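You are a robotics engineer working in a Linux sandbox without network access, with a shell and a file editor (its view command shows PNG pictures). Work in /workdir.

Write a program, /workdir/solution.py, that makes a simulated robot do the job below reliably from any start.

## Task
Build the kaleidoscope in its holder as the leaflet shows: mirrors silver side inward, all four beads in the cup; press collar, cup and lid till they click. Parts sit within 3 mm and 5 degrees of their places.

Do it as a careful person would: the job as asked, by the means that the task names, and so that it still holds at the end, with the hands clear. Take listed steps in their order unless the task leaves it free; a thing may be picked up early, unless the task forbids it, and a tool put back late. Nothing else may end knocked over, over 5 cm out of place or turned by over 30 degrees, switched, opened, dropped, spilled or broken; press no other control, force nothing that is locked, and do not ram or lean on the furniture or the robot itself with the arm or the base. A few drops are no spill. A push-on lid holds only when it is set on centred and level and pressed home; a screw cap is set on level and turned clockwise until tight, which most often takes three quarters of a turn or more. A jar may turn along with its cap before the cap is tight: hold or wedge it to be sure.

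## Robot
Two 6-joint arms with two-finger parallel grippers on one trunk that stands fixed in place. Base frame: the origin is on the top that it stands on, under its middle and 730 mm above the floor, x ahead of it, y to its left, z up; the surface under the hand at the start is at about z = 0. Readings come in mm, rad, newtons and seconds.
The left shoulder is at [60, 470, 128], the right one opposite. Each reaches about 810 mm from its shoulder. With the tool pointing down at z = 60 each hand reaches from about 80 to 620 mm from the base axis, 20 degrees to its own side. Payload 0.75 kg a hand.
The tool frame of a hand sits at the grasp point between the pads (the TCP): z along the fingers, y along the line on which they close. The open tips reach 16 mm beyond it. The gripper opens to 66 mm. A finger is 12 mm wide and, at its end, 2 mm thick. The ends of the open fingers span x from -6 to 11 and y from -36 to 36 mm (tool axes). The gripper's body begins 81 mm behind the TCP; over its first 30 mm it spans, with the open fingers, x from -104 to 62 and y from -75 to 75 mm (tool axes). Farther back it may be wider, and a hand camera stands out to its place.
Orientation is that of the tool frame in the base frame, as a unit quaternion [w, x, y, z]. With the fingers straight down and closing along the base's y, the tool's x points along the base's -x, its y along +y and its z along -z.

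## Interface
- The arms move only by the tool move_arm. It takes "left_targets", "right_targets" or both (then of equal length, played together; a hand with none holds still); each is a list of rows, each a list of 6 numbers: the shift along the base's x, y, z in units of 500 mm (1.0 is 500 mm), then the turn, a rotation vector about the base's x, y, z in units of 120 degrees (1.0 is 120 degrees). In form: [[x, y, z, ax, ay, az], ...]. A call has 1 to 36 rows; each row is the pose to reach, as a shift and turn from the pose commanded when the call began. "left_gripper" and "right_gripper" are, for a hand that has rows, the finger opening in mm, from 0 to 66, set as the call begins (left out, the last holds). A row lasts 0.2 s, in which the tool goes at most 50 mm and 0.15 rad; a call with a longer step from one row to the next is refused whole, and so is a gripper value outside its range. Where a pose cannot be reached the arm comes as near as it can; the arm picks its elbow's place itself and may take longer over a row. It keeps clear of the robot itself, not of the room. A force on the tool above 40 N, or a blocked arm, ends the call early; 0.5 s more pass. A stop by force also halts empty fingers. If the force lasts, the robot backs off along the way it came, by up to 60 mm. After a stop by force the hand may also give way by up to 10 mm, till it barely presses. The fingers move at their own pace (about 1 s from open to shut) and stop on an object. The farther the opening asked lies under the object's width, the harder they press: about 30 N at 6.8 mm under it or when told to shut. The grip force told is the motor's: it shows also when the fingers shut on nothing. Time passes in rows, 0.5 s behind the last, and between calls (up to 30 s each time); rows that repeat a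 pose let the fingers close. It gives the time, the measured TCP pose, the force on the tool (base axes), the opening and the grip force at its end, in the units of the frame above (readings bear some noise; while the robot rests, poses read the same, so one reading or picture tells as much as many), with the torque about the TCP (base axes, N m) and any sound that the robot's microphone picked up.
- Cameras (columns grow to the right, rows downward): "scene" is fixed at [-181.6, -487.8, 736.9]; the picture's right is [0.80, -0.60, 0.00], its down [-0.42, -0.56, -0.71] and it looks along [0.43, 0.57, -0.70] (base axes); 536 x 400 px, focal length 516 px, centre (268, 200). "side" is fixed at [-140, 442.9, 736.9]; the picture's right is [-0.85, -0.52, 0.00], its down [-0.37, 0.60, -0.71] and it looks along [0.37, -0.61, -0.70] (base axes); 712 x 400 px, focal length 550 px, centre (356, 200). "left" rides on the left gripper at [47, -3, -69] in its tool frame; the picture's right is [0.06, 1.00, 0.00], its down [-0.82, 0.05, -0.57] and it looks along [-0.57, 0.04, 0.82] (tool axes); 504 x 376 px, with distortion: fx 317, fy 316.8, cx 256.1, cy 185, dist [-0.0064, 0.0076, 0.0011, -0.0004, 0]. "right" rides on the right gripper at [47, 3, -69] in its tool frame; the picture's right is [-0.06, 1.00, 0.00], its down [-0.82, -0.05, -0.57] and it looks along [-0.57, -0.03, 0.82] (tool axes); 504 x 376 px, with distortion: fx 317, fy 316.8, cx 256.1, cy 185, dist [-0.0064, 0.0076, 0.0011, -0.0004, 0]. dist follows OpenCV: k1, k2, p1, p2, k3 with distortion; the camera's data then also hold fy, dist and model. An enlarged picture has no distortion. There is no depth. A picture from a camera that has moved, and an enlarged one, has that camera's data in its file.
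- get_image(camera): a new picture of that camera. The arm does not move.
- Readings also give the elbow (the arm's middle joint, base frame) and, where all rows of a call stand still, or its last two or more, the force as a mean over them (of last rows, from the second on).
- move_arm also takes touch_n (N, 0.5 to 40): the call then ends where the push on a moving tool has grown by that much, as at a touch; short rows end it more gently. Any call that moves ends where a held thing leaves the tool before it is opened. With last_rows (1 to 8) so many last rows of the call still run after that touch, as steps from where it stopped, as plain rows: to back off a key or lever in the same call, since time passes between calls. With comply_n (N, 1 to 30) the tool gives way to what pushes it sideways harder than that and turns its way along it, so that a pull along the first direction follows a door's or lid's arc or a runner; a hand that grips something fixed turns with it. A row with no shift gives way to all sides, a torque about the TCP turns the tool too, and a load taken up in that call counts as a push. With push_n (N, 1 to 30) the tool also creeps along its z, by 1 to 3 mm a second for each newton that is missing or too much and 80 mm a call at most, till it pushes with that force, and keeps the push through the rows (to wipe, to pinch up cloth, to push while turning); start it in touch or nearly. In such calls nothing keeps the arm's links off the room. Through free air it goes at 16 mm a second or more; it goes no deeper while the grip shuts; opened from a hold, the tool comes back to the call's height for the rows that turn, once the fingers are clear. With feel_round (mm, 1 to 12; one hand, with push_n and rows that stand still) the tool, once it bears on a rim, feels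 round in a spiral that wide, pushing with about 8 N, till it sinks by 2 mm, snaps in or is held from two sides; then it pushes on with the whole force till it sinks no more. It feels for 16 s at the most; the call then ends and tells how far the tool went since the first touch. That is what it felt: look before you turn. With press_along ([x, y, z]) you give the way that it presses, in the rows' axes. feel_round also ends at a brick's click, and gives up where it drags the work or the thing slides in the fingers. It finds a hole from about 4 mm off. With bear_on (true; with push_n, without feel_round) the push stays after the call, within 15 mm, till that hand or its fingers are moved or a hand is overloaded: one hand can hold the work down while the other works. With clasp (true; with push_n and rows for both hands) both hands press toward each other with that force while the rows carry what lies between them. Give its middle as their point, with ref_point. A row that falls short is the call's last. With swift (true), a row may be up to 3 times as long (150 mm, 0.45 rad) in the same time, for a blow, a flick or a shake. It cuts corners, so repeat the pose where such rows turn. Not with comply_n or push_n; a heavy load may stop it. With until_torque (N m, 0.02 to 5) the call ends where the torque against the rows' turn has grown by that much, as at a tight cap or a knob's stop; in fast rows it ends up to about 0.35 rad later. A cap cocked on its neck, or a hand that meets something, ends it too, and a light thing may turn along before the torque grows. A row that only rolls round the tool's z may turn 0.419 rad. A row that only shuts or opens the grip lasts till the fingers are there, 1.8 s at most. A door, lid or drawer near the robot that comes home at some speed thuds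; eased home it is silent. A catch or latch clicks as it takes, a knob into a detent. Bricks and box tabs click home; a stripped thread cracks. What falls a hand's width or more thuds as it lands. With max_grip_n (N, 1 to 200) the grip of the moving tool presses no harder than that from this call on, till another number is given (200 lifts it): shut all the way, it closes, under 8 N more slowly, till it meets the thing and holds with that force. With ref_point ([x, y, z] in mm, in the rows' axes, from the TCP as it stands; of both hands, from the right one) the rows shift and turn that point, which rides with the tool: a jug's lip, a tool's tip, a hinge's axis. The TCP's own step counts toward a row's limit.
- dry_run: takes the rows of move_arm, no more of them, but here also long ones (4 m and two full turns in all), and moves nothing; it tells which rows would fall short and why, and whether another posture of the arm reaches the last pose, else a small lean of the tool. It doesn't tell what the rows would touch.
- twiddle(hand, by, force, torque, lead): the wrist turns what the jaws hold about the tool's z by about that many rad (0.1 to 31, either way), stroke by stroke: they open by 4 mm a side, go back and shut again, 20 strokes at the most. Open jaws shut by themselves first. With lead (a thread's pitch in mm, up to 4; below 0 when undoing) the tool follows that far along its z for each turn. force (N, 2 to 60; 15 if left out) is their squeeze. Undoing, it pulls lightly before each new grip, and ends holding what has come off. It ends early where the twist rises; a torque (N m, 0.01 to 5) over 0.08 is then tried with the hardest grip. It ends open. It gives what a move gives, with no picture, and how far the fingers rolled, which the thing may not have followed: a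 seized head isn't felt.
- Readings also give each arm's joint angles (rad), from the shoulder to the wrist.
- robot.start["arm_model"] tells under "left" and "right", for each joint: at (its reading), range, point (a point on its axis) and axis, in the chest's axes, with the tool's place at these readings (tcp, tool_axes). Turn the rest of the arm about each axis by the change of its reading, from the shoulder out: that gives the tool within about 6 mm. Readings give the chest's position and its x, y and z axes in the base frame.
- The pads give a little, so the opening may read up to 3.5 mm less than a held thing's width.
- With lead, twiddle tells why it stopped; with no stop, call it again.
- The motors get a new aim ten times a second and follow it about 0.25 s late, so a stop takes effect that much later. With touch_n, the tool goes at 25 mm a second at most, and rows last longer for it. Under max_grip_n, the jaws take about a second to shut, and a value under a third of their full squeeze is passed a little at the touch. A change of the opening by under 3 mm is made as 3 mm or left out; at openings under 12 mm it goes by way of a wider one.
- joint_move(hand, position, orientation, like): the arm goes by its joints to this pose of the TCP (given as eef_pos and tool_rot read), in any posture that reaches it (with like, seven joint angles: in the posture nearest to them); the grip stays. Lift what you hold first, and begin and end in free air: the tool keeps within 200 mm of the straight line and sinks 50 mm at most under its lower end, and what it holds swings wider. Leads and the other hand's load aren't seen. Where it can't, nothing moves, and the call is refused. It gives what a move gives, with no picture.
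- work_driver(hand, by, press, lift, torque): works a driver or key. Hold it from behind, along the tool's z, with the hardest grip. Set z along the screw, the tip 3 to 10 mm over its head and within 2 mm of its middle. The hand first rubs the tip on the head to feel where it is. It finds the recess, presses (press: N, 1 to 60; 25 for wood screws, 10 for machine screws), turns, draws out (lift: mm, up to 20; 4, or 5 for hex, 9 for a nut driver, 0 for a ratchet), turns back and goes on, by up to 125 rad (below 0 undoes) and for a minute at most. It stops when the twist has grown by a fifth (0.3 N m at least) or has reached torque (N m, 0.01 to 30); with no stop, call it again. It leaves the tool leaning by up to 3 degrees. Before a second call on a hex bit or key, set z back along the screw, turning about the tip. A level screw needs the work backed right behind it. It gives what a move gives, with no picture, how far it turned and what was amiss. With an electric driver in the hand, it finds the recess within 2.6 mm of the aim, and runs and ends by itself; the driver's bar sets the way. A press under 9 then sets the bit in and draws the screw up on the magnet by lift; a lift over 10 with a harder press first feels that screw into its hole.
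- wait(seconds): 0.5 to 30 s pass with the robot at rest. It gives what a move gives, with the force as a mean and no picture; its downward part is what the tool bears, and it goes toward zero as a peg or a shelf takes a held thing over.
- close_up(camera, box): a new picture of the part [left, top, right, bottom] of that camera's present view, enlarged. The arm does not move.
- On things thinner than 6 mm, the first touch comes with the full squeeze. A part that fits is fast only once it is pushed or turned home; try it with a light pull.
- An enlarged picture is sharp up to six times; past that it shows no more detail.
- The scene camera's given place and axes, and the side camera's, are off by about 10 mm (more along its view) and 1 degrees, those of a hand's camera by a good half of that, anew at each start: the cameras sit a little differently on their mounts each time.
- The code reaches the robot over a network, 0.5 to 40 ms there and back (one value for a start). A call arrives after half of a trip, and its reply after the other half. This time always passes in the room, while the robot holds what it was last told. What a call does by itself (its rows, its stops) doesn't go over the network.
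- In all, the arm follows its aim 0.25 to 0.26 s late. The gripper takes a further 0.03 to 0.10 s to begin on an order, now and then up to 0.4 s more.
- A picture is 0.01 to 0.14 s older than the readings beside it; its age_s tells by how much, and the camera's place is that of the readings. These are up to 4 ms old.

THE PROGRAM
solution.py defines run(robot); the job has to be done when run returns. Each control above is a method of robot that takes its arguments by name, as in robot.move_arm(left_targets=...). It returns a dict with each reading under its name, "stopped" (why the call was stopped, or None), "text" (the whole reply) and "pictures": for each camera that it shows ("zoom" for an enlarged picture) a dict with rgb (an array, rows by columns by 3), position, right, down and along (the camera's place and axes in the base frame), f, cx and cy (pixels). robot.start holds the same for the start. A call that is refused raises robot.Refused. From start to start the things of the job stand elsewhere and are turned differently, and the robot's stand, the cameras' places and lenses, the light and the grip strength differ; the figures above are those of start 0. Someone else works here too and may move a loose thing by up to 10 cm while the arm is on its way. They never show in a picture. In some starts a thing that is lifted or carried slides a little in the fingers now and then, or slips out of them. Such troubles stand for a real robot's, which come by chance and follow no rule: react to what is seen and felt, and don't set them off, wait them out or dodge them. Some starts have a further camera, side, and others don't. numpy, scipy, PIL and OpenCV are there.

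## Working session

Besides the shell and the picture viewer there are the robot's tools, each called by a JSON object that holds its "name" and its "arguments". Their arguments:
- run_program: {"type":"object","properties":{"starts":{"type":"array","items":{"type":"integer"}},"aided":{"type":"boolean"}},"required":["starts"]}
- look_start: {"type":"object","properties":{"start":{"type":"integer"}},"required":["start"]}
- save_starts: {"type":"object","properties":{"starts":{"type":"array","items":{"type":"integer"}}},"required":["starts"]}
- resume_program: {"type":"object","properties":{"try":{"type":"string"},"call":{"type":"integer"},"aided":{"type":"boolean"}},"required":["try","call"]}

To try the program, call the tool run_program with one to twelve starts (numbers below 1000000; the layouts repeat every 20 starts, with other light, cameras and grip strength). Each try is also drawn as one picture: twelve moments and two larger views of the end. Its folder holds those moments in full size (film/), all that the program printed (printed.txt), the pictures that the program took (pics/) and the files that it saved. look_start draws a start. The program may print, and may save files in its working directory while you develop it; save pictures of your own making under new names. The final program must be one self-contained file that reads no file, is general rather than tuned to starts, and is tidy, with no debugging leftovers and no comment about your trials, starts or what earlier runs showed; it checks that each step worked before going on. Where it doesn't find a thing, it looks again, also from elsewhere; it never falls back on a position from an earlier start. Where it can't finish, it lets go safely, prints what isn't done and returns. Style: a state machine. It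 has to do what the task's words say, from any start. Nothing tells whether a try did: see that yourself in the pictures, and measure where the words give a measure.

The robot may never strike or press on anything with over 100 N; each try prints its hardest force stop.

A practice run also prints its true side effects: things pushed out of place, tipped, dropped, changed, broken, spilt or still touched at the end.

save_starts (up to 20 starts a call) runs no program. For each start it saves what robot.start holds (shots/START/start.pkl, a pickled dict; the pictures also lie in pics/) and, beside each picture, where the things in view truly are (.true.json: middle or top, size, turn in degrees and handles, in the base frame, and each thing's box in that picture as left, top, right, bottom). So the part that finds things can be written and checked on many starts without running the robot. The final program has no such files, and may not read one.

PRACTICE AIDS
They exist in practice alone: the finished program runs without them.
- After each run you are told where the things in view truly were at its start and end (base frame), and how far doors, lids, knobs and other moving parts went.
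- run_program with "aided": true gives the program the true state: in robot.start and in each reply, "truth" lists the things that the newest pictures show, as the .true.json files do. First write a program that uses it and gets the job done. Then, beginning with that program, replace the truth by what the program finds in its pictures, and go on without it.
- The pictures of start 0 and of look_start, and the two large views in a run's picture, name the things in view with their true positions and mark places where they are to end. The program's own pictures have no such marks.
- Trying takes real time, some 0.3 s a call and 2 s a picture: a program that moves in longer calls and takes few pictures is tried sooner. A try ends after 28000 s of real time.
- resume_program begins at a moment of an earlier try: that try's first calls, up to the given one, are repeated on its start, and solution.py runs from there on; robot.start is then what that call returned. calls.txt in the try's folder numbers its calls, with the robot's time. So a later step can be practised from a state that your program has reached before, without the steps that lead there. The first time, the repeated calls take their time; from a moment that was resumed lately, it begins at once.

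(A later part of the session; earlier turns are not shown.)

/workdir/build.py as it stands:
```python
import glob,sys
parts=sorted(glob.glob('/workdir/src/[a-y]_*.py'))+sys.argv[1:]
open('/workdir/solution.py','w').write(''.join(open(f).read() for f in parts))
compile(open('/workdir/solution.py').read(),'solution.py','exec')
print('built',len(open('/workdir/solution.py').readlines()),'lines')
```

```bash
cd /workdir && diff -r src old/src_ctx8b && echo same && python3 build.py && wc -l solution.py && python3 -m py_compile solution.py && grep -n "open(\|pickle\|truth\|imwrite\|np.save\|np.load" solution.py; sed -n 1,200p solution.py
```

```text
same
built 1733 lines
1733 solution.py
"""Builds the bead kaleidoscope: mirrors, collar, cup, beads, lid.

The arms' readings are off by degrees, so every picture of a hand camera is fitted to a model of
the kit. Those fits train a model of each arm's true pose, and all fine moves are aimed with it.
Lengths are in mm, angles in rad, and a pose is a 4 x 4 matrix.
"""
import copy
import itertools
from collections import namedtuple

import cv2
import numpy as np
from scipy.spatial.transform import Rotation

X, Y, Z = np.eye(3)
DEG = np.pi / 180


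# ---------------------------------------------------------------- geometry

def unit(v):
    v = np.asarray(v, float)
    return v / np.maximum(np.linalg.norm(v, axis=-1, keepdims=True), 1e-12)


def rot(vector):
    return cv2.Rodrigues(np.array(vector, float))[0]


def rotvec(matrix):
    return Rotation.from_matrix(matrix).as_rotvec()


def pose(position=(0, 0, 0), rotation=np.eye(3)):
    out = np.eye(4)
    out[:3, :3], out[:3, 3] = rotation, position
    return out


def inv(a):
    return pose(-a[:3, :3].T @ a[:3, 3], a[:3, :3].T)


def carry(a, points):
    return np.asarray(points, float) @ a[:3, :3].T + a[:3, 3]


def shifted(a, shift):
    return pose(a[:3, 3] + shift, a[:3, :3])


def nudged(a, step):
    """The pose after a shift and a turn about its own origin, both in the outer axes."""
    return pose(a[:3, 3] + step[:3], rot(step[3:6]) @ a[:3, :3])


def gap(a, b):
    """The step that nudges b to a."""
    return np.r_[a[:3, 3] - b[:3, 3], rotvec(a[:3, :3] @ b[:3, :3].T)]


def swing(a, b):
    """The least rotation that takes direction a to direction b."""
    axis = np.cross(unit(a), unit(b))
    return rot(unit(axis) * np.arctan2(np.linalg.norm(axis), unit(a) @ unit(b)))


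def angle_between(a, b):
    return float(np.arccos(np.clip(unit(a) @ unit(b), -1, 1)))


def heading(angle):
    angle = np.asarray(angle, float)
    return np.stack([np.cos(angle), np.sin(angle), 0 * angle], -1)


def weights(shift, turn):
    """Information matrix of a pose known to that many mm and rad (one number or three each)."""
    return np.diag(1 / np.r_[np.broadcast_to(shift, 3), np.broadcast_to(turn, 3)] ** 2.0)


def moved_weights(info, offset):
    """The same information about a pose whose origin lies that far from the present one."""
    slope = np.eye(6)
    slope[:3, 3:] = np.cross(offset, np.eye(3)).T
    return slope.T @ info @ slope


# ---------------------------------------------------------------- fitting edge models to pictures

# Samples of a model's edges: place, direction, a vector across the edge, and the least change of
# log colour that is expected across it (a direction in RGB, zero for any change).
Edges = namedtuple("Edges", "point along across colour")
# A fitted pose, the information that the pictures gave on it, and the count and share of samples that met an edge.
Fit = namedtuple("Fit", "pose info found share")

BLUER = np.array([-1.0, 0.0, 1.0])
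BRIGHTER = np.ones(3) / 3
ANY = np.zeros(3)


def join(parts):
    return Edges(*(np.concatenate(column) for column in zip(*parts)))


def pick(edges, keep):
    return Edges(*(column[keep] for column in edges))


def make_edges(point, along, across, colour):
    return Edges(point, *(np.broadcast_to(np.asarray(v, float), point.shape) for v in (along, across, colour)))


def line(a, b, across, colour=ANY, step=4.0):
    a, b = np.asarray(a, float), np.asarray(b, float)
    count = max(2, int(np.linalg.norm(b - a) / step))
    share = (np.arange(count)[:, None] + 0.5) / count
    return make_edges(a + share * (b - a), unit(b - a), across, colour)


def ring(radius, z, colour=ANY, count=72):
    out = heading((np.arange(count) + 0.5) * 2 * np.pi / count)
    return make_edges(radius * out + z * Z, np.cross(Z, out), out, colour)


def faces_eye(edges, eye):
    return np.sum((eye - edges.point) * edges.across, 1) > 0


def cylinder_outline(radius, low, high, eye, colour):
    """The outline of an upright cylinder seen from above: far top rim, near foot and flanks."""
    top, foot = ring(radius, high, colour), ring(radius, low, colour)
    parts = [pick(top, ~faces_eye(top, eye)), pick(foot, faces_eye(foot, eye))]
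    distance = np.hypot(eye[0], eye[1])
    if distance > 1.15 * radius:
        for side in (-1, 1):
            out = heading(np.arctan2(eye[1], eye[0]) + side * np.arccos(radius / distance))
            parts.append(line(radius * out + low * Z, radius * out + high * Z, out, colour, 3.0))
    return join(parts)


def box_outline(low, high, eye, colour, count=24, blank=None):
    """The border of a box's faces that the eye sees; the face with the normal blank does not count."""
    middle, half = (np.asarray(high, float) + low) / 2, (np.asarray(high, float) - low) / 2
    normals = np.r_[np.eye(3), -np.eye(3)]
    shown = [(eye - middle) @ n > half @ np.abs(n) and not np.array_equal(n, blank) for n in normals]
    parts = []
    for face, face_shown in zip(normals, shown):
        for beside, beside_shown in zip(normals, shown):
            if face_shown and not beside_shown and face @ beside == 0:
                centre, along = middle + half * (face + beside), half * np.cross(face, beside)
                if along.any():
                    step = max(0.6, 2 * np.linalg.norm(along) / count)
                    parts.append(line(centre - along, centre + along, beside, colour, step))
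    return join(parts)


def behind_cylinder(points, eye, centre, radius, low, high):
    """Which points an upright cylinder hides from the eye."""
    ray = eye - points
    rise = np.where(np.abs(ray[:, 2]) < 1e-6, 1e-6, ray[:, 2])
    ends = np.sort([(low - points[:, 2]) / rise, (high - points[:, 2]) / rise], 0).clip(0, 1)
    start = points[:, :2] - np.asarray(centre)[:2]
    nearest = -np.sum(start * ray[:, :2], 1) / np.maximum(np.sum(ray[:, :2] ** 2, 1), 1e-9)
    passing = start + nearest.clip(*ends)[:, None] * ray[:, :2]
    return (ends[1] > ends[0]) & (np.linalg.norm(passing, axis=1) < radius)


def behind_box(points, eye, low, high):
    ray = eye - points
    ray = np.where(np.abs(ray) < 1e-6, 1e-6, ray)
    ends = np.sort([(np.asarray(low) - points) / ray, (np.asarray(high) - points) / ray], 0)
    return np.maximum(ends[0].max(1), 0) < np.minimum(ends[1].min(1), 1)


class View:
    """A picture without distortion, and the pose of its camera (x right, y down, z along)."""

    def __init__(self, picture):
        rgb = picture["rgb"]
        self.f, self.cx, self.cy = picture["f"], picture["cx"], picture["cy"]
        if picture.get("dist") is not None:
            lens = np.array([[self.f, 0, self.cx], [0, picture["fy"], self.cy], [0, 0, 1]])
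            ideal = np.array([[self.f, 0, self.cx], [0, self.f, self.cy], [0, 0, 1]])
            maps = cv2.initUndistortRectifyMap(lens, np.array(picture["dist"]), None, ideal,
                                               rgb.shape[1::-1], cv2.CV_32FC1)
            rgb = cv2.remap(rgb, *maps, cv2.INTER_LINEAR, borderMode=cv2.BORDER_REPLICATE)
        self.rgb = rgb.astype(np.float32)
        self.height, self.width = rgb.shape[:2]
        axes = np.array([picture[k] for k in ("right", "down", "along")]).T
        self.pose = pose(picture["position"], Rotation.from_matrix(axes).as_matrix())
        self.free = np.ones(rgb.shape[:2], np.uint8)

    def pixels(self, local):
        """Pixels of points given in the camera's axes; a pixel's middle has whole numbers."""
        depth = np.maximum(local[..., 2:], 1.0)
        return self.f * local[..., :2] / depth + (self.cx - 0.5, self.cy - 0.5)

    def project(self, points):
        return self.pixels(carry(inv(self.pose), points))
```

{"name": "run_program", "arguments": {"starts": [324,325,326,327,328,329,330,331,332,333,334,335], "aided": false}}

```text
start 324: the program ran to its end; ended at 572 s after 432 calls; force stops 0; side effects: none; picture: runs/031_start324/film.png
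truly, at the start (base frame, mm): mirror strip middle [213.0, 235.0, 63.0], turned -90.0 degrees; mirror strip middle [213.0, 175.0, 63.0], turned -90.0 degrees; mirror strip middle [213.0, 115.0, 63.0], turned -90.0 degrees; faceted bead middle [86.0, 2.0, 20.0], turned -92.0 degrees; faceted bead middle [168.0, 238.0, 20.0], turned 79.0 degrees; faceted bead middle [195.0, -74.0, 20.0], turned -153.0 degrees; faceted bead middle [205.0, -112.0, 20.0], turned 163.0 degrees; tube collar middle [280.0, 216.0, 26.0], turned -83.0 degrees; bead cup middle [53.0, 183.0, 24.0], turned 110.0 degrees; frosted lid middle [198.0, -172.0, 18.0], turned 27.0 degrees; yellow painted t-shirt middle [396.0, 409.0, 32.0], its own corners (two of the hem, then the upper outer ends) [[317.0, 405.0, 1.0], [389.0, 413.0, 1.0], [445.0, 311.0, 1.0], [341.0, 486.0, 1.0]], the middle of its top edge [480.0, 387.0, 5.0], 20% lying open; teal painting smock middle [399.0, -317.0, 24.0], its own corners (two of the hem, then the upper outer ends) [[412.0, -221.0, 5.0], [487.0, -403.0, 3.0], [423.0, -360.0, 8.0], [344.0, -323.0, 3.0]], the middle of its top edge [465.0, -293.0, 1.0], 20% lying open
truly, at the end (base frame, mm): mirror strip middle [178.0, 30.0, 67.0], turned 149.0 degrees; mirror strip middle [178.0, 50.0, 67.0], turned 29.0 degrees; mirror strip middle [195.0, 39.0, 67.0], turned -91.0 degrees; faceted bead middle [190.0, 52.0, 132.0], turned -163.0 degrees; faceted bead middle [190.0, 31.0, 132.0], turned -8.0 degrees; faceted bead middle [176.0, 47.0, 132.0], turned 148.0 degrees; faceted bead middle [174.0, 31.0, 132.0], turned -164.0 degrees; tube collar middle [183.0, 40.0, 112.0], turned 167.0 degrees; bead cup middle [183.0, 40.0, 135.0], turned 36.0 degrees; frosted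 lid middle [183.0, 40.0, 147.0], turned 102.0 degrees; yellow painted t-shirt middle [396.0, 409.0, 32.0], its own corners (two of the hem, then the upper outer ends) [[317.0, 405.0, 1.0], [389.0, 413.0, 1.0], [445.0, 311.0, 1.0], [341.0, 486.0, 1.0]], the middle of its top edge [480.0, 387.0, 5.0], 20% lying open; teal painting smock middle [399.0, -317.0, 24.0], its own corners (two of the hem, then the upper outer ends) [[412.0, -221.0, 5.0], [487.0, -403.0, 3.0], [423.0, -360.0, 8.0], [344.0, -323.0, 3.0]], the middle of its top edge [465.0, -293.0, 1.0], 20% lying open; kaleidoscope tube middle [183.0, 40.0, 58.0], turned -91.0 degrees; kit board middle [163.0, 40.0, 19.0], turned -90.0 degrees; kaleidoscope leaflet middle [459.0, 24.0, 133.0], turned -95.0 degrees
The kaleidoscope is built.

start 325: the program ran to its end; ended at 587 s after 418 calls; force stops 0; side effects: none; picture: runs/031_start325/film.png
truly, at the start (base frame, mm): mirror strip middle [213.0, 235.0, 63.0], turned -90.0 degrees; mirror strip middle [213.0, 175.0, 63.0], turned -90.0 degrees; mirror strip middle [213.0, 115.0, 63.0], turned -90.0 degrees; faceted bead middle [138.0, 123.0, 20.0], turned -123.0 degrees; faceted bead middle [78.0, -135.0, 20.0], turned -176.0 degrees; faceted bead middle [202.0, -90.0, 20.0], turned 67.0 degrees; faceted bead middle [151.0, -138.0, 20.0], turned -55.0 degrees; tube collar middle [157.0, 284.0, 26.0], turned -147.0 degrees; bead cup middle [272.0, 5.0, 24.0], turned 70.0 degrees; frosted lid middle [242.0, -148.0, 18.0], turned 75.0 degrees; kaleidoscope leaflet middle [454.0, 52.0, 133.0], turned -98.0 degrees; kaleidoscope tube middle [183.0, 40.0, 58.0], turned -90.0 degrees; kit board middle [163.0, 40.0, 19.0],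 turned -90.0 degrees; teal painting smock middle [399.0, -317.0, 24.0], its own corners (two of the hem, then the upper outer ends) [[412.0, -221.0, 5.0], [487.0, -403.0, 3.0], [424.0, -360.0, 8.0], [344.0, -323.0, 3.0]], the middle of its top edge [465.0, -293.0, 1.0], 20% lying open; yellow painted t-shirt middle [396.0, 409.0, 32.0], its own corners (two of the hem, then the upper outer ends) [[317.0, 405.0, 1.0], [389.0, 413.0, 1.0], [445.0, 311.0, 1.0], [341.0, 486.0, 1.0]], the middle of its top edge [480.0, 387.0, 5.0], 20% lying open
truly, at the end (base frame, mm): mirror strip middle [176.0, 31.0, 67.0], turned 148.0 degrees; mirror strip middle [177.0, 51.0, 67.0], turned 28.0 degrees; mirror strip middle [194.0, 40.0, 67.0], turned -92.0 degrees; faceted bead middle [192.0, 40.0, 132.0], turned -21.0 degrees; faceted bead middle [180.0, 29.0, 132.0], turned -94.0 degrees; faceted bead middle [181.0, 54.0, 132.0], turned -76.0 degrees; faceted bead middle [171.0, 42.0, 132.0], turned -28.0 degrees; tube collar middle [183.0, 40.0, 112.0], turned -179.0 degrees; bead cup middle [183.0, 40.0, 135.0], turned 113.0 degrees; frosted lid middle [183.0, 40.0, 147.0], turned 150.0 degrees; yellow painted t-shirt middle [396.0, 409.0, 32.0], its own corners (two of the hem, then the upper outer ends) [[317.0, 405.0, 1.0], [389.0, 413.0, 1.0], [445.0, 311.0, 1.0], [341.0, 486.0, 1.0]], the middle of its top edge [480.0, 387.0, 5.0], 20% lying open; teal painting smock middle [399.0, -317.0, 24.0], its own corners (two of the hem, then the upper outer ends) [[412.0, -221.0, 5.0], [487.0, -403.0, 3.0], [424.0, -360.0, 8.0], [344.0, -323.0, 3.0]], the middle of its top edge [465.0, -293.0, 1.0], 20% lying open; kaleidoscope leaflet middle [454.0, 52.0, 133.0], turned -98.0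 degrees; kaleidoscope tube middle [183.0, 40.0, 58.0], turned -92.0 degrees; kit board middle [163.0, 40.0, 19.0], turned -90.0 degrees
The kaleidoscope is built.

start 326: the program ran to its end; ended at 683 s after 494 calls; force stops 0; side effects: none; picture: runs/031_start326/film.png
truly, at the start (base frame, mm): mirror strip middle [213.0, 235.0, 63.0], turned -90.0 degrees; mirror strip middle [213.0, 175.0, 63.0], turned -90.0 degrees; mirror strip middle [213.0, 115.0, 63.0], turned -90.0 degrees; faceted bead middle [150.0, 90.0, 20.0], turned -168.0 degrees; faceted bead middle [76.0, -181.0, 20.0], turned 13.0 degrees; faceted bead middle [64.0, 140.0, 20.0], turned 77.0 degrees; faceted bead middle [182.0, -67.0, 20.0], turned 5.0 degrees; tube collar middle [114.0, 200.0, 30.0], turned 10.0 degrees; bead cup middle [275.0, 91.0, 23.0], turned -145.0 degrees; frosted lid middle [208.0, -143.0, 18.0], turned 90.0 degrees; kaleidoscope tube middle [183.0, 40.0, 58.0], turned -90.0 degrees; kaleidoscope leaflet middle [498.0, 34.0, 133.0], turned -91.0 degrees; kit board middle [163.0, 40.0, 19.0], turned -90.0 degrees; yellow painted t-shirt middle [396.0, 409.0, 32.0], its own corners (two of the hem, then the upper outer ends) [[317.0, 405.0, 1.0], [389.0, 413.0, 1.0], [445.0, 311.0, 1.0], [341.0, 486.0, 1.0]], the middle of its top edge [480.0, 387.0, 5.0], 20% lying open; teal painting smock middle [399.0, -317.0, 24.0], its own corners (two of the hem, then the upper outer ends) [[412.0, -221.0, 5.0], [487.0, -403.0, 3.0], [424.0, -360.0, 8.0], [344.0, -323.0, 3.0]], the middle of its top edge [465.0, -293.0, 1.0], 20% lying open
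truly, at the end (base frame, mm): mirror strip middle [177.0, 31.0, 67.0], turned 150.0 degrees; mirror strip middle [177.0, 51.0, 67.0], turned 30.0 degrees; mirror strip middle [195.0, 40.0, 67.0], turned -90.0 degrees; faceted bead middle [191.0, 41.0, 132.0], turned -172.0 degrees; faceted bead middle [179.0, 29.0, 132.0], turned 107.0 degrees; faceted bead middle [180.0, 52.0, 132.0], turned -18.0 degrees; faceted bead middle [169.0, 41.0, 132.0], turned 24.0 degrees; tube collar middle [183.0, 40.0, 112.0], turned -63.0 degrees; bead cup middle [183.0, 40.0, 135.0], turned 138.0 degrees; frosted lid middle [183.0, 40.0, 147.0], turned 165.0 degrees; yellow painted t-shirt middle [396.0, 409.0, 32.0], its own corners (two of the hem, then the upper outer ends) [[317.0, 405.0, 1.0], [389.0, 413.0, 1.0], [445.0, 311.0, 1.0], [341.0, 486.0, 1.0]], the middle of its top edge [480.0, 387.0, 5.0], 20% lying open; teal painting smock middle [399.0, -317.0, 24.0], its own corners (two of the hem, then the upper outer ends) [[412.0, -221.0, 5.0], [487.0, -403.0, 3.0], [424.0, -360.0, 8.0], [344.0, -323.0, 3.0]], the middle of its top edge [465.0, -293.0, 1.0], 20% lying open; kaleidoscope tube middle [183.0, 40.0, 58.0], turned -90.0 degrees; kit board middle [163.0, 40.0, 19.0], turned -90.0 degrees
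The kaleidoscope is built.

start 327: the program ran to its end; ended at 615 s after 446 calls; force stops 0; side effects: none; picture: runs/031_start327/film.png
truly, at the start (base frame, mm): mirror strip middle [213.0, 235.0, 63.0], turned -90.0 degrees; mirror strip middle [213.0, 175.0, 63.0], turned -90.0 degrees; mirror strip middle [213.0, 115.0, 63.0], turned -90.0 degrees; faceted bead middle [158.0, -46.0, 20.0], turned 168.0 degrees; faceted bead middle [214.0, -110.0, 20.0], turned 62.0 degrees; faceted bead middle [243.0, 11.0, 20.0], turned -5.0 degrees; faceted bead middle [250.0, -118.0, 20.0], turned 149.0 degrees; tube collar middle [151.0, 139.0, 30.0], turned -103.0 degrees; bead cup middle [228.0, -55.0, 27.0], turned 110.0 degrees; frosted lid middle [242.0, -189.0, 15.0], turned -142.0 degrees; kaleidoscope leaflet middle [465.0, 23.0, 133.0], turned -84.0 degrees; kaleidoscope tube middle [183.0, 40.0, 58.0], turned -90.0 degrees; kit board middle [163.0, 40.0, 19.0], turned -90.0 degrees; teal painting smock middle [399.0, -317.0, 24.0], its own corners (two of the hem, then the upper outer ends) [[412.0, -221.0, 5.0], [487.0, -403.0, 3.0], [424.0, -360.0, 8.0], [344.0, -323.0, 3.0]], the middle of its top edge [465.0, -293.0, 1.0], 20% lying open; yellow painted t-shirt middle [396.0, 409.0, 32.0], its own corners (two of the hem, then the upper outer ends) [[317.0, 405.0, 1.0], [389.0, 413.0, 1.0], [445.0, 311.0, 1.0], [341.0, 486.0, 1.0]], the middle of its top edge [480.0, 387.0, 5.0], 20% lying open
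truly, at the end (base frame, mm): mirror strip middle [177.0, 31.0, 67.0], turned 149.0 degrees; mirror strip middle [178.0, 51.0, 67.0], turned 29.0 degrees; mirror strip middle [195.0, 40.0, 67.0], turned -91.0 degrees; faceted bead middle [194.0, 42.0, 132.0], turned 112.0 degrees; faceted bead middle [175.0, 40.0, 132.0], turned 153.0 degrees; faceted bead middle [186.0, 29.0, 132.0], turned -109.0 degrees; faceted bead middle [183.0, 53.0, 132.0], turned -23.0 degrees; tube collar middle [183.0, 41.0, 112.0], turned 119.0 degrees; bead cup middle [183.0, 41.0, 135.0], turned -147.0 degrees; frosted lid middle [183.0, 41.0, 147.0], turned -66.0 degrees; yellow painted t-shirt middle [396.0, 409.0, 32.0], its own corners (two of the hem, then the upper outer ends) [[317.0, 405.0, 1.0], [389.0, 413.0, 1.0], [445.0, 311.0, 1.0], [341.0, 486.0, 1.0]], the middle of its top edge [480.0, 387.0, 5.0], 20% lying open; teal painting smock middle [399.0, -317.0, 24.0], its own corners (two of the hem, then the upper outer ends) [[412.0, -221.0, 5.0], [487.0, -403.0, 3.0], [424.0, -360.0, 8.0], [344.0, -323.0, 3.0]], the middle of its top edge [465.0, -293.0, 1.0], 20% lying open; kaleidoscope tube middle [183.0, 41.0, 58.0], turned -91.0 degrees; kit board middle [163.0, 40.0, 19.0], turned -90.0 degrees
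The kaleidoscope is built.

start 328: the program ran to its end; ended at 651 s after 456 calls; force stops 0; side effects: none; picture: runs/031_start328/film.png
truly, at the start (base frame, mm): mirror strip middle [213.0, 235.0, 63.0], turned -90.0 degrees; mirror strip middle [213.0, 175.0, 63.0], turned -90.0 degrees; mirror strip middle [213.0, 115.0, 63.0], turned -90.0 degrees; faceted bead middle [96.0, 94.0, 20.0], turned 49.0 degrees; faceted bead middle [64.0, -155.0, 20.0], turned -165.0 degrees; faceted bead middle [177.0, 149.0, 20.0], turned -116.0 degrees; faceted bead middle [136.0, -116.0, 20.0], turned -103.0 degrees; tube collar middle [95.0, 250.0, 30.0], turned -45.0 degrees; bead cup middle [208.0, -55.0, 27.0], turned 90.0 degrees; frosted lid middle [243.0, -159.0, 18.0], turned -162.0 degrees; kaleidoscope leaflet middle [441.0, 25.0, 133.0], turned -88.0 degrees; kaleidoscope tube middle [183.0, 40.0, 58.0], turned -90.0 degrees; teal painting smock middle [399.0, -317.0, 24.0], its own corners (two of the hem, then the upper outer ends) [[412.0, -221.0, 5.0], [487.0, -403.0, 3.0], [424.0, -360.0, 8.0], [344.0, -323.0, 3.0]], the middle of its top edge [465.0, -293.0, 1.0], 20% lying open; kit board middle [163.0, 40.0, 19.0], turned -90.0 degrees; yellow painted t-shirt middle [396.0, 409.0, 32.0], its own corners (two of the hem, then the upper outer ends) [[317.0, 405.0, 1.0], [389.0, 413.0, 1.0], [445.0, 311.0, 1.0], [341.0, 486.0, 1.0]], the middle of its top edge [480.0, 387.0, 5.0], 20% lying open
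truly, at the end (base frame, mm): mirror strip middle [177.0, 31.0, 67.0], turned 150.0 degrees; mirror strip middle [178.0, 50.0, 67.0], turned 30.0 degrees; mirror strip middle [195.0, 40.0, 67.0], turned -90.0 degrees; faceted bead middle [193.0, 38.0, 132.0], turned 145.0 degrees; faceted bead middle [188.0, 54.0, 132.0], turned 11.0 degrees; faceted bead middle [180.0, 29.0, 132.0], turned -74.0 degrees; faceted bead middle [176.0, 45.0, 132.0], turned -37.0 degrees; tube collar middle [183.0, 41.0, 112.0], turned -120.0 degrees; bead cup middle [183.0, 41.0, 135.0], turned 0.0 degrees; frosted lid middle [183.0, 41.0, 147.0], turned -72.0 degrees; yellow painted t-shirt middle [396.0, 409.0, 32.0], its own corners (two of the hem, then the upper outer ends) [[317.0, 405.0, 1.0], [389.0, 413.0, 1.0], [445.0, 311.0, 1.0], [341.0, 486.0, 1.0]], the middle of its top edge [480.0, 387.0, 5.0], 20% lying open; teal painting smock middle [399.0, -317.0, 24.0], its own corners (two of the hem, then the upper outer ends) [[412.0, -221.0, 5.0], [487.0, -403.0, 3.0], [424.0, -360.0, 8.0], [344.0, -323.0, 3.0]], the middle of its top edge [465.0, -293.0, 1.0], 20% lying open; kaleidoscope tube middle [183.0, 41.0, 58.0], turned -90.0 degrees; kit board middle [163.0, 40.0, 19.0], turned -90.0 degrees; kaleidoscope leaflet middle [441.0, 25.0, 133.0], turned -88.0 degrees
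The kaleidoscope is built.

start 329: the program ran to its end; ended at 620 s after 474 calls; force stops 0; side effects: none; picture: runs/031_start329/film.png
truly, at the start (base frame, mm): mirror strip middle [213.0, 185.0, 63.0], turned -90.0 degrees; mirror strip middle [213.0, 125.0, 63.0], turned -90.0 degrees; mirror strip middle [213.0, 65.0, 63.0], turned -90.0 degrees; faceted bead middle [147.0, -71.0, 20.0], turned 154.0 degrees; faceted bead middle [130.0, 192.0, 20.0], turned -43.0 degrees; faceted bead middle [237.0, -157.0, 20.0], turned -129.0 degrees; faceted bead middle [182.0, 85.0, 20.0], turned 63.0 degrees; tube collar middle [277.0, 98.0, 26.0], turned 140.0 degrees; bead cup middle [275.0, -48.0, 23.0], turned 113.0 degrees; frosted lid middle [250.0, -223.0, 17.0], turned -26.0 degrees; kaleidoscope tube middle [183.0, -10.0, 58.0], turned -90.0 degrees; kaleidoscope leaflet middle [496.0, -12.0, 133.0], turned -91.0 degrees; kit board middle [163.0, -10.0, 19.0], turned -90.0 degrees; yellow painted t-shirt middle [396.0, 359.0, 32.0], its own corners (two of the hem, then the upper outer ends) [[317.0, 355.0, 1.0], [389.0, 363.0, 1.0], [445.0, 261.0, 1.0], [341.0, 436.0, 1.0]], the middle of its top edge [480.0, 337.0, 5.0], 20% lying open; teal painting smock middle [399.0, -367.0, 24.0], its own corners (two of the hem, then the upper outer ends) [[412.0, -271.0, 5.0], [487.0, -453.0, 3.0], [424.0, -410.0, 8.0], [344.0, -373.0, 3.0]], the middle of its top edge [465.0, -343.0, 1.0], 20% lying open
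truly, at the end (base frame, mm): mirror strip middle [178.0, -19.0, 67.0], turned 151.0 degrees; mirror strip middle [177.0, 0.0, 67.0], turned 31.0 degrees; mirror strip middle [195.0, -10.0, 67.0], turned -89.0 degrees; faceted bead middle [191.0, -2.0, 132.0], turned -173.0 degrees; faceted bead middle [175.0, -5.0, 132.0], turned -133.0 degrees; faceted bead middle [176.0, -22.0, 132.0], turned -52.0 degrees; faceted bead middle [193.0, -19.0, 133.0], turned 162.0 degrees; tube collar middle [183.0, -10.0, 112.0], turned 70.0 degrees; bead cup middle [183.0, -10.0, 135.0], turned 55.0 degrees; frosted lid middle [183.0, -10.0, 147.0], turned -27.0 degrees; yellow painted t-shirt middle [396.0, 359.0, 32.0], its own corners (two of the hem, then the upper outer ends) [[317.0, 355.0, 1.0], [389.0, 363.0, 1.0], [445.0, 261.0, 1.0], [341.0, 436.0, 1.0]], the middle of its top edge [480.0, 337.0, 5.0], 20% lying open; teal painting smock middle [399.0, -367.0, 24.0], its own corners (two of the hem, then the upper outer ends) [[412.0, -271.0, 5.0], [487.0, -453.0, 3.0], [424.0, -410.0, 8.0], [344.0, -373.0, 3.0]], the middle of its top edge [465.0, -343.0, 1.0], 20% lying open; kaleidoscope tube middle [183.0, -10.0, 58.0], turned -89.0 degrees
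The kaleidoscope is built.

start 330: the program ran to its end; ended at 646 s after 467 calls; force stops 0; side effects: none; picture: runs/031_start330/film.png
truly, at the start (base frame, mm): mirror strip middle [213.0, 235.0, 63.0], turned -90.0 degrees; mirror strip middle [213.0, 175.0, 63.0], turned -90.0 degrees; mirror strip middle [213.0, 115.0, 63.0], turned -90.0 degrees; faceted bead middle [83.0, 29.0, 20.0], turned -16.0 degrees; faceted bead middle [254.0, 10.0, 20.0], turned 78.0 degrees; faceted bead middle [124.0, -184.0, 20.0], turned -94.0 degrees; faceted bead middle [273.0, -84.0, 8.0], turned -180.0 degrees; tube collar middle [164.0, 130.0, 30.0], turned 167.0 degrees; bead cup middle [185.0, -55.0, 27.0], turned 57.0 degrees; frosted lid middle [208.0, -188.0, 18.0], turned -41.0 degrees; kaleidoscope tube middle [183.0, 40.0, 58.0], turned -90.0 degrees; kaleidoscope leaflet middle [491.0, 26.0, 133.0], turned -91.0 degrees; kit board middle [163.0, 40.0, 19.0], turned -90.0 degrees; yellow painted t-shirt middle [396.0, 409.0, 32.0], its own corners (two of the hem, then the upper outer ends) [[317.0, 405.0, 1.0], [389.0, 413.0, 1.0], [445.0, 311.0, 1.0], [341.0, 486.0, 1.0]], the middle of its top edge [480.0, 387.0, 5.0], 20% lying open; teal painting smock middle [399.0, -317.0, 24.0], its own corners (two of the hem, then the upper outer ends) [[412.0, -221.0, 5.0], [487.0, -403.0, 3.0], [423.0, -360.0, 8.0], [344.0, -323.0, 3.0]], the middle of its top edge [465.0, -293.0, 1.0], 20% lying open
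truly, at the end (base frame, mm): mirror strip middle [177.0, 31.0, 67.0], turned 147.0 degrees; mirror strip middle [178.0, 51.0, 67.0], turned 27.0 degrees; mirror strip middle [195.0, 39.0, 67.0], turned -93.0 degrees; faceted bead middle [195.0, 41.0, 132.0], turned -138.0 degrees; faceted bead middle [185.0, 54.0, 132.0], turned 36.0 degrees; faceted bead middle [171.0, 41.0, 132.0], turned 116.0 degrees; faceted bead middle [182.0, 29.0, 132.0], turned -107.0 degrees; tube collar middle [183.0, 41.0, 112.0], turned -60.0 degrees; bead cup middle [183.0, 41.0, 135.0], turned 37.0 degrees; frosted lid middle [183.0, 41.0, 147.0], turned -145.0 degrees; yellow painted t-shirt middle [396.0, 409.0, 32.0], its own corners (two of the hem, then the upper outer ends) [[317.0, 405.0, 1.0], [389.0, 413.0, 1.0], [445.0, 311.0, 1.0], [341.0, 486.0, 1.0]], the middle of its top edge [480.0, 387.0, 5.0], 20% lying open; teal painting smock middle [399.0, -317.0, 24.0], its own corners (two of the hem, then the upper outer ends) [[412.0, -221.0, 5.0], [487.0, -403.0, 3.0], [423.0, -360.0, 8.0], [344.0, -323.0, 3.0]], the middle of its top edge [465.0, -293.0, 1.0], 20% lying open; kaleidoscope tube middle [183.0, 41.0, 58.0], turned -93.0 degrees; kit board middle [163.0, 40.0, 19.0], turned -90.0 degrees
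The kaleidoscope is built.

start 331: the program ran to its end; ended at 581 s after 447 calls; force stops 0; side effects: none; picture: runs/031_start331/film.png
truly, at the start (base frame, mm): mirror strip middle [213.0, 235.0, 63.0], turned -90.0 degrees; mirror strip middle [213.0, 175.0, 63.0], turned -90.0 degrees; mirror strip middle [213.0, 115.0, 63.0], turned -90.0 degrees; faceted bead middle [157.0, 120.0, 20.0], turned -14.0 degrees; faceted bead middle [257.0, -40.0, 20.0], turned -96.0 degrees; faceted bead middle [71.0, -162.0, 20.0], turned -140.0 degrees; faceted bead middle [153.0, -59.0, 20.0], turned 86.0 degrees; tube collar middle [106.0, 196.0, 30.0], turned -119.0 degrees; bead cup middle [275.0, 99.0, 23.0], turned -105.0 degrees; frosted lid middle [269.0, -156.0, 16.0], turned -172.0 degrees; yellow painted t-shirt middle [396.0, 409.0, 32.0], its own corners (two of the hem, then the upper outer ends) [[317.0, 405.0, 1.0], [389.0, 413.0, 1.0], [445.0, 311.0, 1.0], [341.0, 486.0, 1.0]], the middle of its top edge [480.0, 387.0, 5.0], 20% lying open; teal painting smock middle [399.0, -317.0, 24.0], its own corners (two of the hem, then the upper outer ends) [[412.0, -221.0, 5.0], [487.0, -403.0, 3.0], [423.0, -360.0, 8.0], [344.0, -323.0, 3.0]], the middle of its top edge [465.0, -293.0, 1.0], 20% lying open; kaleidoscope tube middle [183.0, 40.0, 58.0], turned -90.0 degrees; kaleidoscope leaflet middle [495.0, 41.0, 133.0], turned -93.0 degrees; kit board middle [163.0, 40.0, 19.0], turned -90.0 degrees
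truly, at the end (base frame, mm): mirror strip middle [177.0, 30.0, 67.0], turned 150.0 degrees; mirror strip middle [178.0, 49.0, 67.0], turned 30.0 degrees; mirror strip middle [194.0, 39.0, 67.0], turned -90.0 degrees; faceted bead middle [191.0, 37.0, 132.0], turned -136.0 degrees; faceted bead middle [177.0, 30.0, 132.0], turned -115.0 degrees; faceted bead middle [187.0, 52.0, 132.0], turned 39.0 degrees; faceted bead middle [171.0, 45.0, 132.0], turned -73.0 degrees; tube collar middle [183.0, 40.0, 112.0], turned 171.0 degrees; bead cup middle [183.0, 40.0, 135.0], turned 178.0 degrees; frosted lid middle [183.0, 40.0, 147.0], turned 141.0 degrees; yellow painted t-shirt middle [396.0, 409.0, 32.0], its own corners (two of the hem, then the upper outer ends) [[317.0, 405.0, 1.0], [389.0, 413.0, 1.0], [445.0, 311.0, 1.0], [341.0, 486.0, 1.0]], the middle of its top edge [480.0, 387.0, 5.0], 20% lying open; teal painting smock middle [399.0, -317.0, 24.0], its own corners (two of the hem, then the upper outer ends) [[412.0, -221.0, 5.0], [487.0, -403.0, 3.0], [423.0, -360.0, 8.0], [344.0, -323.0, 3.0]], the middle of its top edge [465.0, -293.0, 1.0], 20% lying open; kaleidoscope tube middle [183.0, 40.0, 58.0], turned -90.0 degrees; kit board middle [163.0, 40.0, 19.0], turned -90.0 degrees; kaleidoscope leaflet middle [495.0, 41.0, 133.0], turned -93.0 degrees
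The kaleidoscope is built.

start 332: the program ran to its end; ended at 657 s after 503 calls; force stops 0; side effects: none; picture: runs/031_start332/film.png
truly, at the start (base frame, mm): mirror strip middle [213.0, 235.0, 63.0], turned -90.0 degrees; mirror strip middle [213.0, 175.0, 63.0], turned -90.0 degrees; mirror strip middle [213.0, 115.0, 63.0], turned -90.0 degrees; faceted bead middle [119.0, -20.0, 20.0], turned 37.0 degrees; faceted bead middle [173.0, -172.0, 20.0], turned 86.0 degrees; faceted bead middle [259.0, -56.0, 20.0], turned 26.0 degrees; faceted bead middle [26.0, -171.0, 8.0], turned -20.0 degrees; tube collar middle [111.0, 237.0, 30.0], turned -34.0 degrees; bead cup middle [183.0, -68.0, 27.0], turned 6.0 degrees; frosted lid middle [262.0, -119.0, 18.0], turned -80.0 degrees; kaleidoscope leaflet middle [466.0, 48.0, 133.0], turned -75.0 degrees; kaleidoscope tube middle [183.0, 40.0, 58.0], turned -90.0 degrees; teal painting smock middle [399.0, -317.0, 24.0], its own corners (two of the hem, then the upper outer ends) [[412.0, -221.0, 5.0], [487.0, -403.0, 3.0], [424.0, -360.0, 8.0], [344.0, -323.0, 3.0]], the middle of its top edge [465.0, -293.0, 1.0], 20% lying open; kit board middle [163.0, 40.0, 19.0], turned -90.0 degrees; yellow painted t-shirt middle [396.0, 409.0, 32.0], its own corners (two of the hem, then the upper outer ends) [[317.0, 405.0, 1.0], [389.0, 413.0, 1.0], [445.0, 311.0, 1.0], [341.0, 486.0, 1.0]], the middle of its top edge [480.0, 387.0, 5.0], 20% lying open
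truly, at the end (base frame, mm): mirror strip middle [178.0, 31.0, 67.0], turned 150.0 degrees; mirror strip middle [178.0, 50.0, 67.0], turned 30.0 degrees; mirror strip middle [195.0, 40.0, 67.0], turned -90.0 degrees; faceted bead middle [193.0, 46.0, 132.0], turned 102.0 degrees; faceted bead middle [176.0, 53.0, 132.0], turned -96.0 degrees; faceted bead middle [175.0, 35.0, 132.0], turned 11.0 degrees; faceted bead middle [189.0, 30.0, 132.0], turned 56.0 degrees; tube collar middle [183.0, 41.0, 112.0], turned -110.0 degrees; bead cup middle [183.0, 41.0, 135.0], turned -144.0 degrees; frosted lid middle [183.0, 41.0, 147.0], turned -6.0 degrees; yellow painted t-shirt middle [396.0, 409.0, 32.0], its own corners (two of the hem, then the upper outer ends) [[317.0, 405.0, 1.0], [389.0, 413.0, 1.0], [445.0, 311.0, 1.0], [341.0, 486.0, 1.0]], the middle of its top edge [480.0, 387.0, 5.0], 20% lying open; teal painting smock middle [399.0, -317.0, 24.0], its own corners (two of the hem, then the upper outer ends) [[412.0, -221.0, 5.0], [487.0, -403.0, 3.0], [424.0, -360.0, 8.0], [344.0, -323.0, 3.0]], the middle of its top edge [465.0, -293.0, 1.0], 20% lying open; kaleidoscope tube middle [183.0, 41.0, 58.0], turned -90.0 degrees; kaleidoscope leaflet middle [466.0, 48.0, 133.0], turned -75.0 degrees; kit board middle [163.0, 40.0, 19.0], turned -90.0 degrees
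The kaleidoscope is built.

start 333: the program ran to its end; ended at 672 s after 496 calls; force stops 0; side effects: none; picture: runs/031_start333/film.png
truly, at the start (base frame, mm): mirror strip middle [213.0, 235.0, 63.0], turned -90.0 degrees; mirror strip middle [213.0, 175.0, 63.0], turned -90.0 degrees; mirror strip middle [213.0, 115.0, 63.0], turned -90.0 degrees; faceted bead middle [17.0, 116.0, 8.0], turned -11.0 degrees; faceted bead middle [290.0, -117.0, 7.0], turned -31.0 degrees; faceted bead middle [132.0, 172.0, 20.0], turned -46.0 degrees; faceted bead middle [65.0, -174.0, 20.0], turned -138.0 degrees; tube collar middle [84.0, 238.0, 30.0], turned -119.0 degrees; bead cup middle [208.0, -55.0, 27.0], turned 90.0 degrees; frosted lid middle [208.0, -143.0, 18.0], turned 90.0 degrees; kaleidoscope tube middle [183.0, 40.0, 58.0], turned -90.0 degrees; teal painting smock middle [399.0, -317.0, 24.0], its own corners (two of the hem, then the upper outer ends) [[412.0, -221.0, 5.0], [487.0, -403.0, 3.0], [424.0, -360.0, 8.0], [344.0, -323.0, 3.0]], the middle of its top edge [465.0, -293.0, 1.0], 20% lying open; kaleidoscope leaflet middle [513.0, 37.0, 133.0], turned -92.0 degrees; kit board middle [163.0, 40.0, 19.0], turned -90.0 degrees; yellow painted t-shirt middle [396.0, 409.0, 32.0], its own corners (two of the hem, then the upper outer ends) [[317.0, 405.0, 1.0], [389.0, 413.0, 1.0], [445.0, 311.0, 1.0], [341.0, 486.0, 1.0]], the middle of its top edge [480.0, 387.0, 5.0], 20% lying open
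truly, at the end (base frame, mm): mirror strip middle [177.0, 29.0, 67.0], turned 151.0 degrees; mirror strip middle [177.0, 50.0, 67.0], turned 31.0 degrees; mirror strip middle [194.0, 40.0, 67.0], turned -89.0 degrees; faceted bead middle [190.0, 32.0, 132.0], turned 5.0 degrees; faceted bead middle [194.0, 48.0, 132.0], turned -173.0 degrees; faceted bead middle [170.0, 34.0, 132.0], turned -96.0 degrees; faceted bead middle [177.0, 49.0, 133.0], turned -8.0 degrees; tube collar middle [183.0, 40.0, 112.0], turned -170.0 degrees; bead cup middle [183.0, 40.0, 135.0], turned 58.0 degrees; frosted lid middle [183.0, 40.0, 147.0], turned 165.0 degrees; yellow painted t-shirt middle [396.0, 409.0, 32.0], its own corners (two of the hem, then the upper outer ends) [[317.0, 405.0, 1.0], [389.0, 413.0, 1.0], [445.0, 311.0, 1.0], [341.0, 486.0, 1.0]], the middle of its top edge [480.0, 387.0, 5.0], 20% lying open; teal painting smock middle [399.0, -317.0, 24.0], its own corners (two of the hem, then the upper outer ends) [[412.0, -221.0, 5.0], [487.0, -403.0, 3.0], [424.0, -360.0, 8.0], [344.0, -323.0, 3.0]], the middle of its top edge [465.0, -293.0, 1.0], 20% lying open; kaleidoscope tube middle [183.0, 40.0, 58.0], turned -89.0 degrees; kit board middle [163.0, 40.0, 19.0], turned -90.0 degrees
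The kaleidoscope is built.

start 334: the program ran to its end; ended at 568 s after 410 calls; force stops 0; side effects: none; picture: runs/031_start334/film.png
truly, at the start (base frame, mm): mirror strip middle [213.0, 235.0, 63.0], turned -90.0 degrees; mirror strip middle [213.0, 175.0, 63.0], turned -90.0 degrees; mirror strip middle [213.0, 115.0, 63.0], turned -90.0 degrees; faceted bead middle [97.0, 110.0, 20.0], turned -102.0 degrees; faceted bead middle [81.0, -82.0, 20.0], turned 113.0 degrees; faceted bead middle [103.0, -159.0, 20.0], turned -163.0 degrees; faceted bead middle [281.0, -41.0, 7.0], turned 142.0 degrees; tube collar middle [273.0, 251.0, 26.0], turned -18.0 degrees; bead cup middle [208.0, -55.0, 27.0], turned 90.0 degrees; frosted lid middle [219.0, -132.0, 18.0], turned -103.0 degrees; kaleidoscope leaflet middle [452.0, 64.0, 133.0], turned -98.0 degrees; yellow painted t-shirt middle [396.0, 409.0, 32.0], its own corners (two of the hem, then the upper outer ends) [[317.0, 405.0, 1.0], [389.0, 413.0, 1.0], [445.0, 311.0, 1.0], [341.0, 486.0, 1.0]], the middle of its top edge [480.0, 387.0, 5.0], 20% lying open; kaleidoscope tube middle [183.0, 40.0, 58.0], turned -90.0 degrees; teal painting smock middle [399.0, -317.0, 24.0], its own corners (two of the hem, then the upper outer ends) [[412.0, -221.0, 5.0], [487.0, -403.0, 3.0], [423.0, -360.0, 8.0], [344.0, -323.0, 3.0]], the middle of its top edge [465.0, -293.0, 1.0], 20% lying open; kit board middle [163.0, 40.0, 19.0], turned -90.0 degrees
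truly, at the end (base frame, mm): mirror strip middle [178.0, 30.0, 67.0], turned 153.0 degrees; mirror strip middle [177.0, 50.0, 67.0], turned 33.0 degrees; mirror strip middle [195.0, 40.0, 67.0], turned -87.0 degrees; faceted bead middle [191.0, 40.0, 132.0], turned 171.0 degrees; faceted bead middle [182.0, 54.0, 132.0], turned 39.0 degrees; faceted bead middle [171.0, 41.0, 132.0], turned -68.0 degrees; faceted bead middle [180.0, 27.0, 132.0], turned 61.0 degrees; tube collar middle [183.0, 40.0, 112.0], turned -90.0 degrees; bead cup middle [183.0, 40.0, 135.0], turned 32.0 degrees; frosted lid middle [183.0, 40.0, 147.0], turned -29.0 degrees; yellow painted t-shirt middle [396.0, 409.0, 32.0], its own corners (two of the hem, then the upper outer ends) [[317.0, 405.0, 1.0], [389.0, 413.0, 1.0], [445.0, 311.0, 1.0], [341.0, 486.0, 1.0]], the middle of its top edge [480.0, 387.0, 5.0], 20% lying open; teal painting smock middle [399.0, -317.0, 24.0], its own corners (two of the hem, then the upper outer ends) [[412.0, -221.0, 5.0], [487.0, -403.0, 3.0], [423.0, -360.0, 8.0], [344.0, -323.0, 3.0]], the middle of its top edge [465.0, -293.0, 1.0], 20% lying open; kaleidoscope leaflet middle [452.0, 64.0, 133.0], turned -98.0 degrees; kaleidoscope tube middle [183.0, 40.0, 58.0], turned -87.0 degrees; kit board middle [163.0, 40.0, 19.0], turned -90.0 degrees
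The kaleidoscope is built.

start 335: the program ran to its end; ended at 572 s after 451 calls; force stops 0; side effects: none; picture: runs/031_start335/film.png
truly, at the start (base frame, mm): mirror strip middle [213.0, 235.0, 63.0], turned -90.0 degrees; mirror strip middle [213.0, 175.0, 63.0], turned -90.0 degrees; mirror strip middle [213.0, 115.0, 63.0], turned -90.0 degrees; faceted bead middle [107.0, 25.0, 20.0], turned 15.0 degrees; faceted bead middle [102.0, 156.0, 20.0], turned -99.0 degrees; faceted bead middle [176.0, 176.0, 20.0], turned 8.0 degrees; faceted bead middle [98.0, -124.0, 20.0], turned -17.0 degrees; tube collar middle [87.0, 251.0, 30.0], turned 173.0 degrees; bead cup middle [181.0, -182.0, 27.0], turned -100.0 degrees; frosted lid middle [270.0, -154.0, 16.0], turned 52.0 degrees; kaleidoscope tube middle [183.0, 40.0, 58.0], turned -90.0 degrees; kaleidoscope leaflet middle [493.0, 40.0, 133.0], turned -91.0 degrees; kit board middle [163.0, 40.0, 19.0], turned -90.0 degrees; yellow painted t-shirt middle [396.0, 409.0, 32.0], its own corners (two of the hem, then the upper outer ends) [[317.0, 405.0, 1.0], [389.0, 413.0, 1.0], [445.0, 311.0, 1.0], [341.0, 486.0, 1.0]], the middle of its top edge [480.0, 387.0, 5.0], 20% lying open; teal painting smock middle [399.0, -317.0, 24.0], its own corners (two of the hem, then the upper outer ends) [[412.0, -221.0, 5.0], [487.0, -403.0, 3.0], [423.0, -360.0, 8.0], [344.0, -323.0, 3.0]], the middle of its top edge [465.0, -293.0, 1.0], 20% lying open
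truly, at the end (base frame, mm): mirror strip middle [177.0, 30.0, 67.0], turned 149.0 degrees; mirror strip middle [177.0, 50.0, 67.0], turned 29.0 degrees; mirror strip middle [194.0, 40.0, 67.0], turned -91.0 degrees; faceted bead middle [192.0, 40.0, 132.0], turned 5.0 degrees; faceted bead middle [181.0, 52.0, 132.0], turned 166.0 degrees; faceted bead middle [182.0, 29.0, 132.0], turned -60.0 degrees; faceted bead middle [169.0, 37.0, 132.0], turned 29.0 degrees; tube collar middle [183.0, 41.0, 112.0], turned 97.0 degrees; bead cup middle [183.0, 41.0, 135.0], turned -27.0 degrees; frosted lid middle [183.0, 41.0, 147.0], turned 95.0 degrees; yellow painted t-shirt middle [396.0, 409.0, 32.0], its own corners (two of the hem, then the upper outer ends) [[317.0, 405.0, 1.0], [389.0, 413.0, 1.0], [445.0, 311.0, 1.0], [341.0, 486.0, 1.0]], the middle of its top edge [480.0, 387.0, 5.0], 20% lying open; teal painting smock middle [399.0, -317.0, 24.0], its own corners (two of the hem, then the upper outer ends) [[412.0, -221.0, 5.0], [487.0, -403.0, 3.0], [423.0, -360.0, 8.0], [344.0, -323.0, 3.0]], the middle of its top edge [465.0, -293.0, 1.0], 20% lying open; kaleidoscope tube middle [183.0, 41.0, 58.0], turned -91.0 degrees; kit board middle [163.0, 40.0, 19.0], turned -90.0 degrees; kaleidoscope leaflet middle [493.0, 40.0, 133.0], turned -91.0 degrees
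The kaleidoscope is built.
```

```bash
cd /workdir && cp solution.py /tmp/ran.py && python3 build.py && cmp solution.py /tmp/ran.py && echo "solution.py is the build that ran"; ls runs/031_start324 runs/031_start324/film; head -5 runs/031_start324/calls.txt | cut -c1-300; for d in runs/031_start*; do echo "$d: $(cat $d/printed.txt | tr '\n' '|' | cut -c1-200) clicks=$(grep -ci 'click\|snap' $d/calls.txt) thuds=$(grep -ci 'thud' $d/calls.txt)"; done
```

```text
built 1733 lines
solution.py is the build that ran
runs/031_start324:
calls.txt
film
film.png
pics
printed.txt
solution.py

runs/031_start324/film:
00_0s.png
01_26s.png
02_60s.png
03_90s.png
04_114s.png
05_144s.png
06_183s.png
07_228s.png
08_285s.png
09_375s.png
10_466s.png
11_572s.png
1 1.6 s move_arm
2 2.3 s joint_move
3 3.9 s move_arm
4 4.6 s joint_move
5 4.7 s get_image
runs/031_start324: The kaleidoscope is built.| clicks=0 thuds=0
runs/031_start325: The kaleidoscope is built.| clicks=0 thuds=0
runs/031_start326: The kaleidoscope is built.| clicks=0 thuds=0
runs/031_start327: The kaleidoscope is built.| clicks=0 thuds=0
runs/031_start328: The kaleidoscope is built.| clicks=0 thuds=0
runs/031_start329: The kaleidoscope is built.| clicks=0 thuds=0
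runs/031_start330: The kaleidoscope is built.| clicks=0 thuds=0
runs/031_start331: The kaleidoscope is built.| clicks=0 thuds=0
runs/031_start332: The kaleidoscope is built.| clicks=0 thuds=0
runs/031_start333: The kaleidoscope is built.| clicks=0 thuds=0
runs/031_start334: The kaleidoscope is built.| clicks=0 thuds=0
runs/031_start335: The kaleidoscope is built.| clicks=0 thuds=0
```

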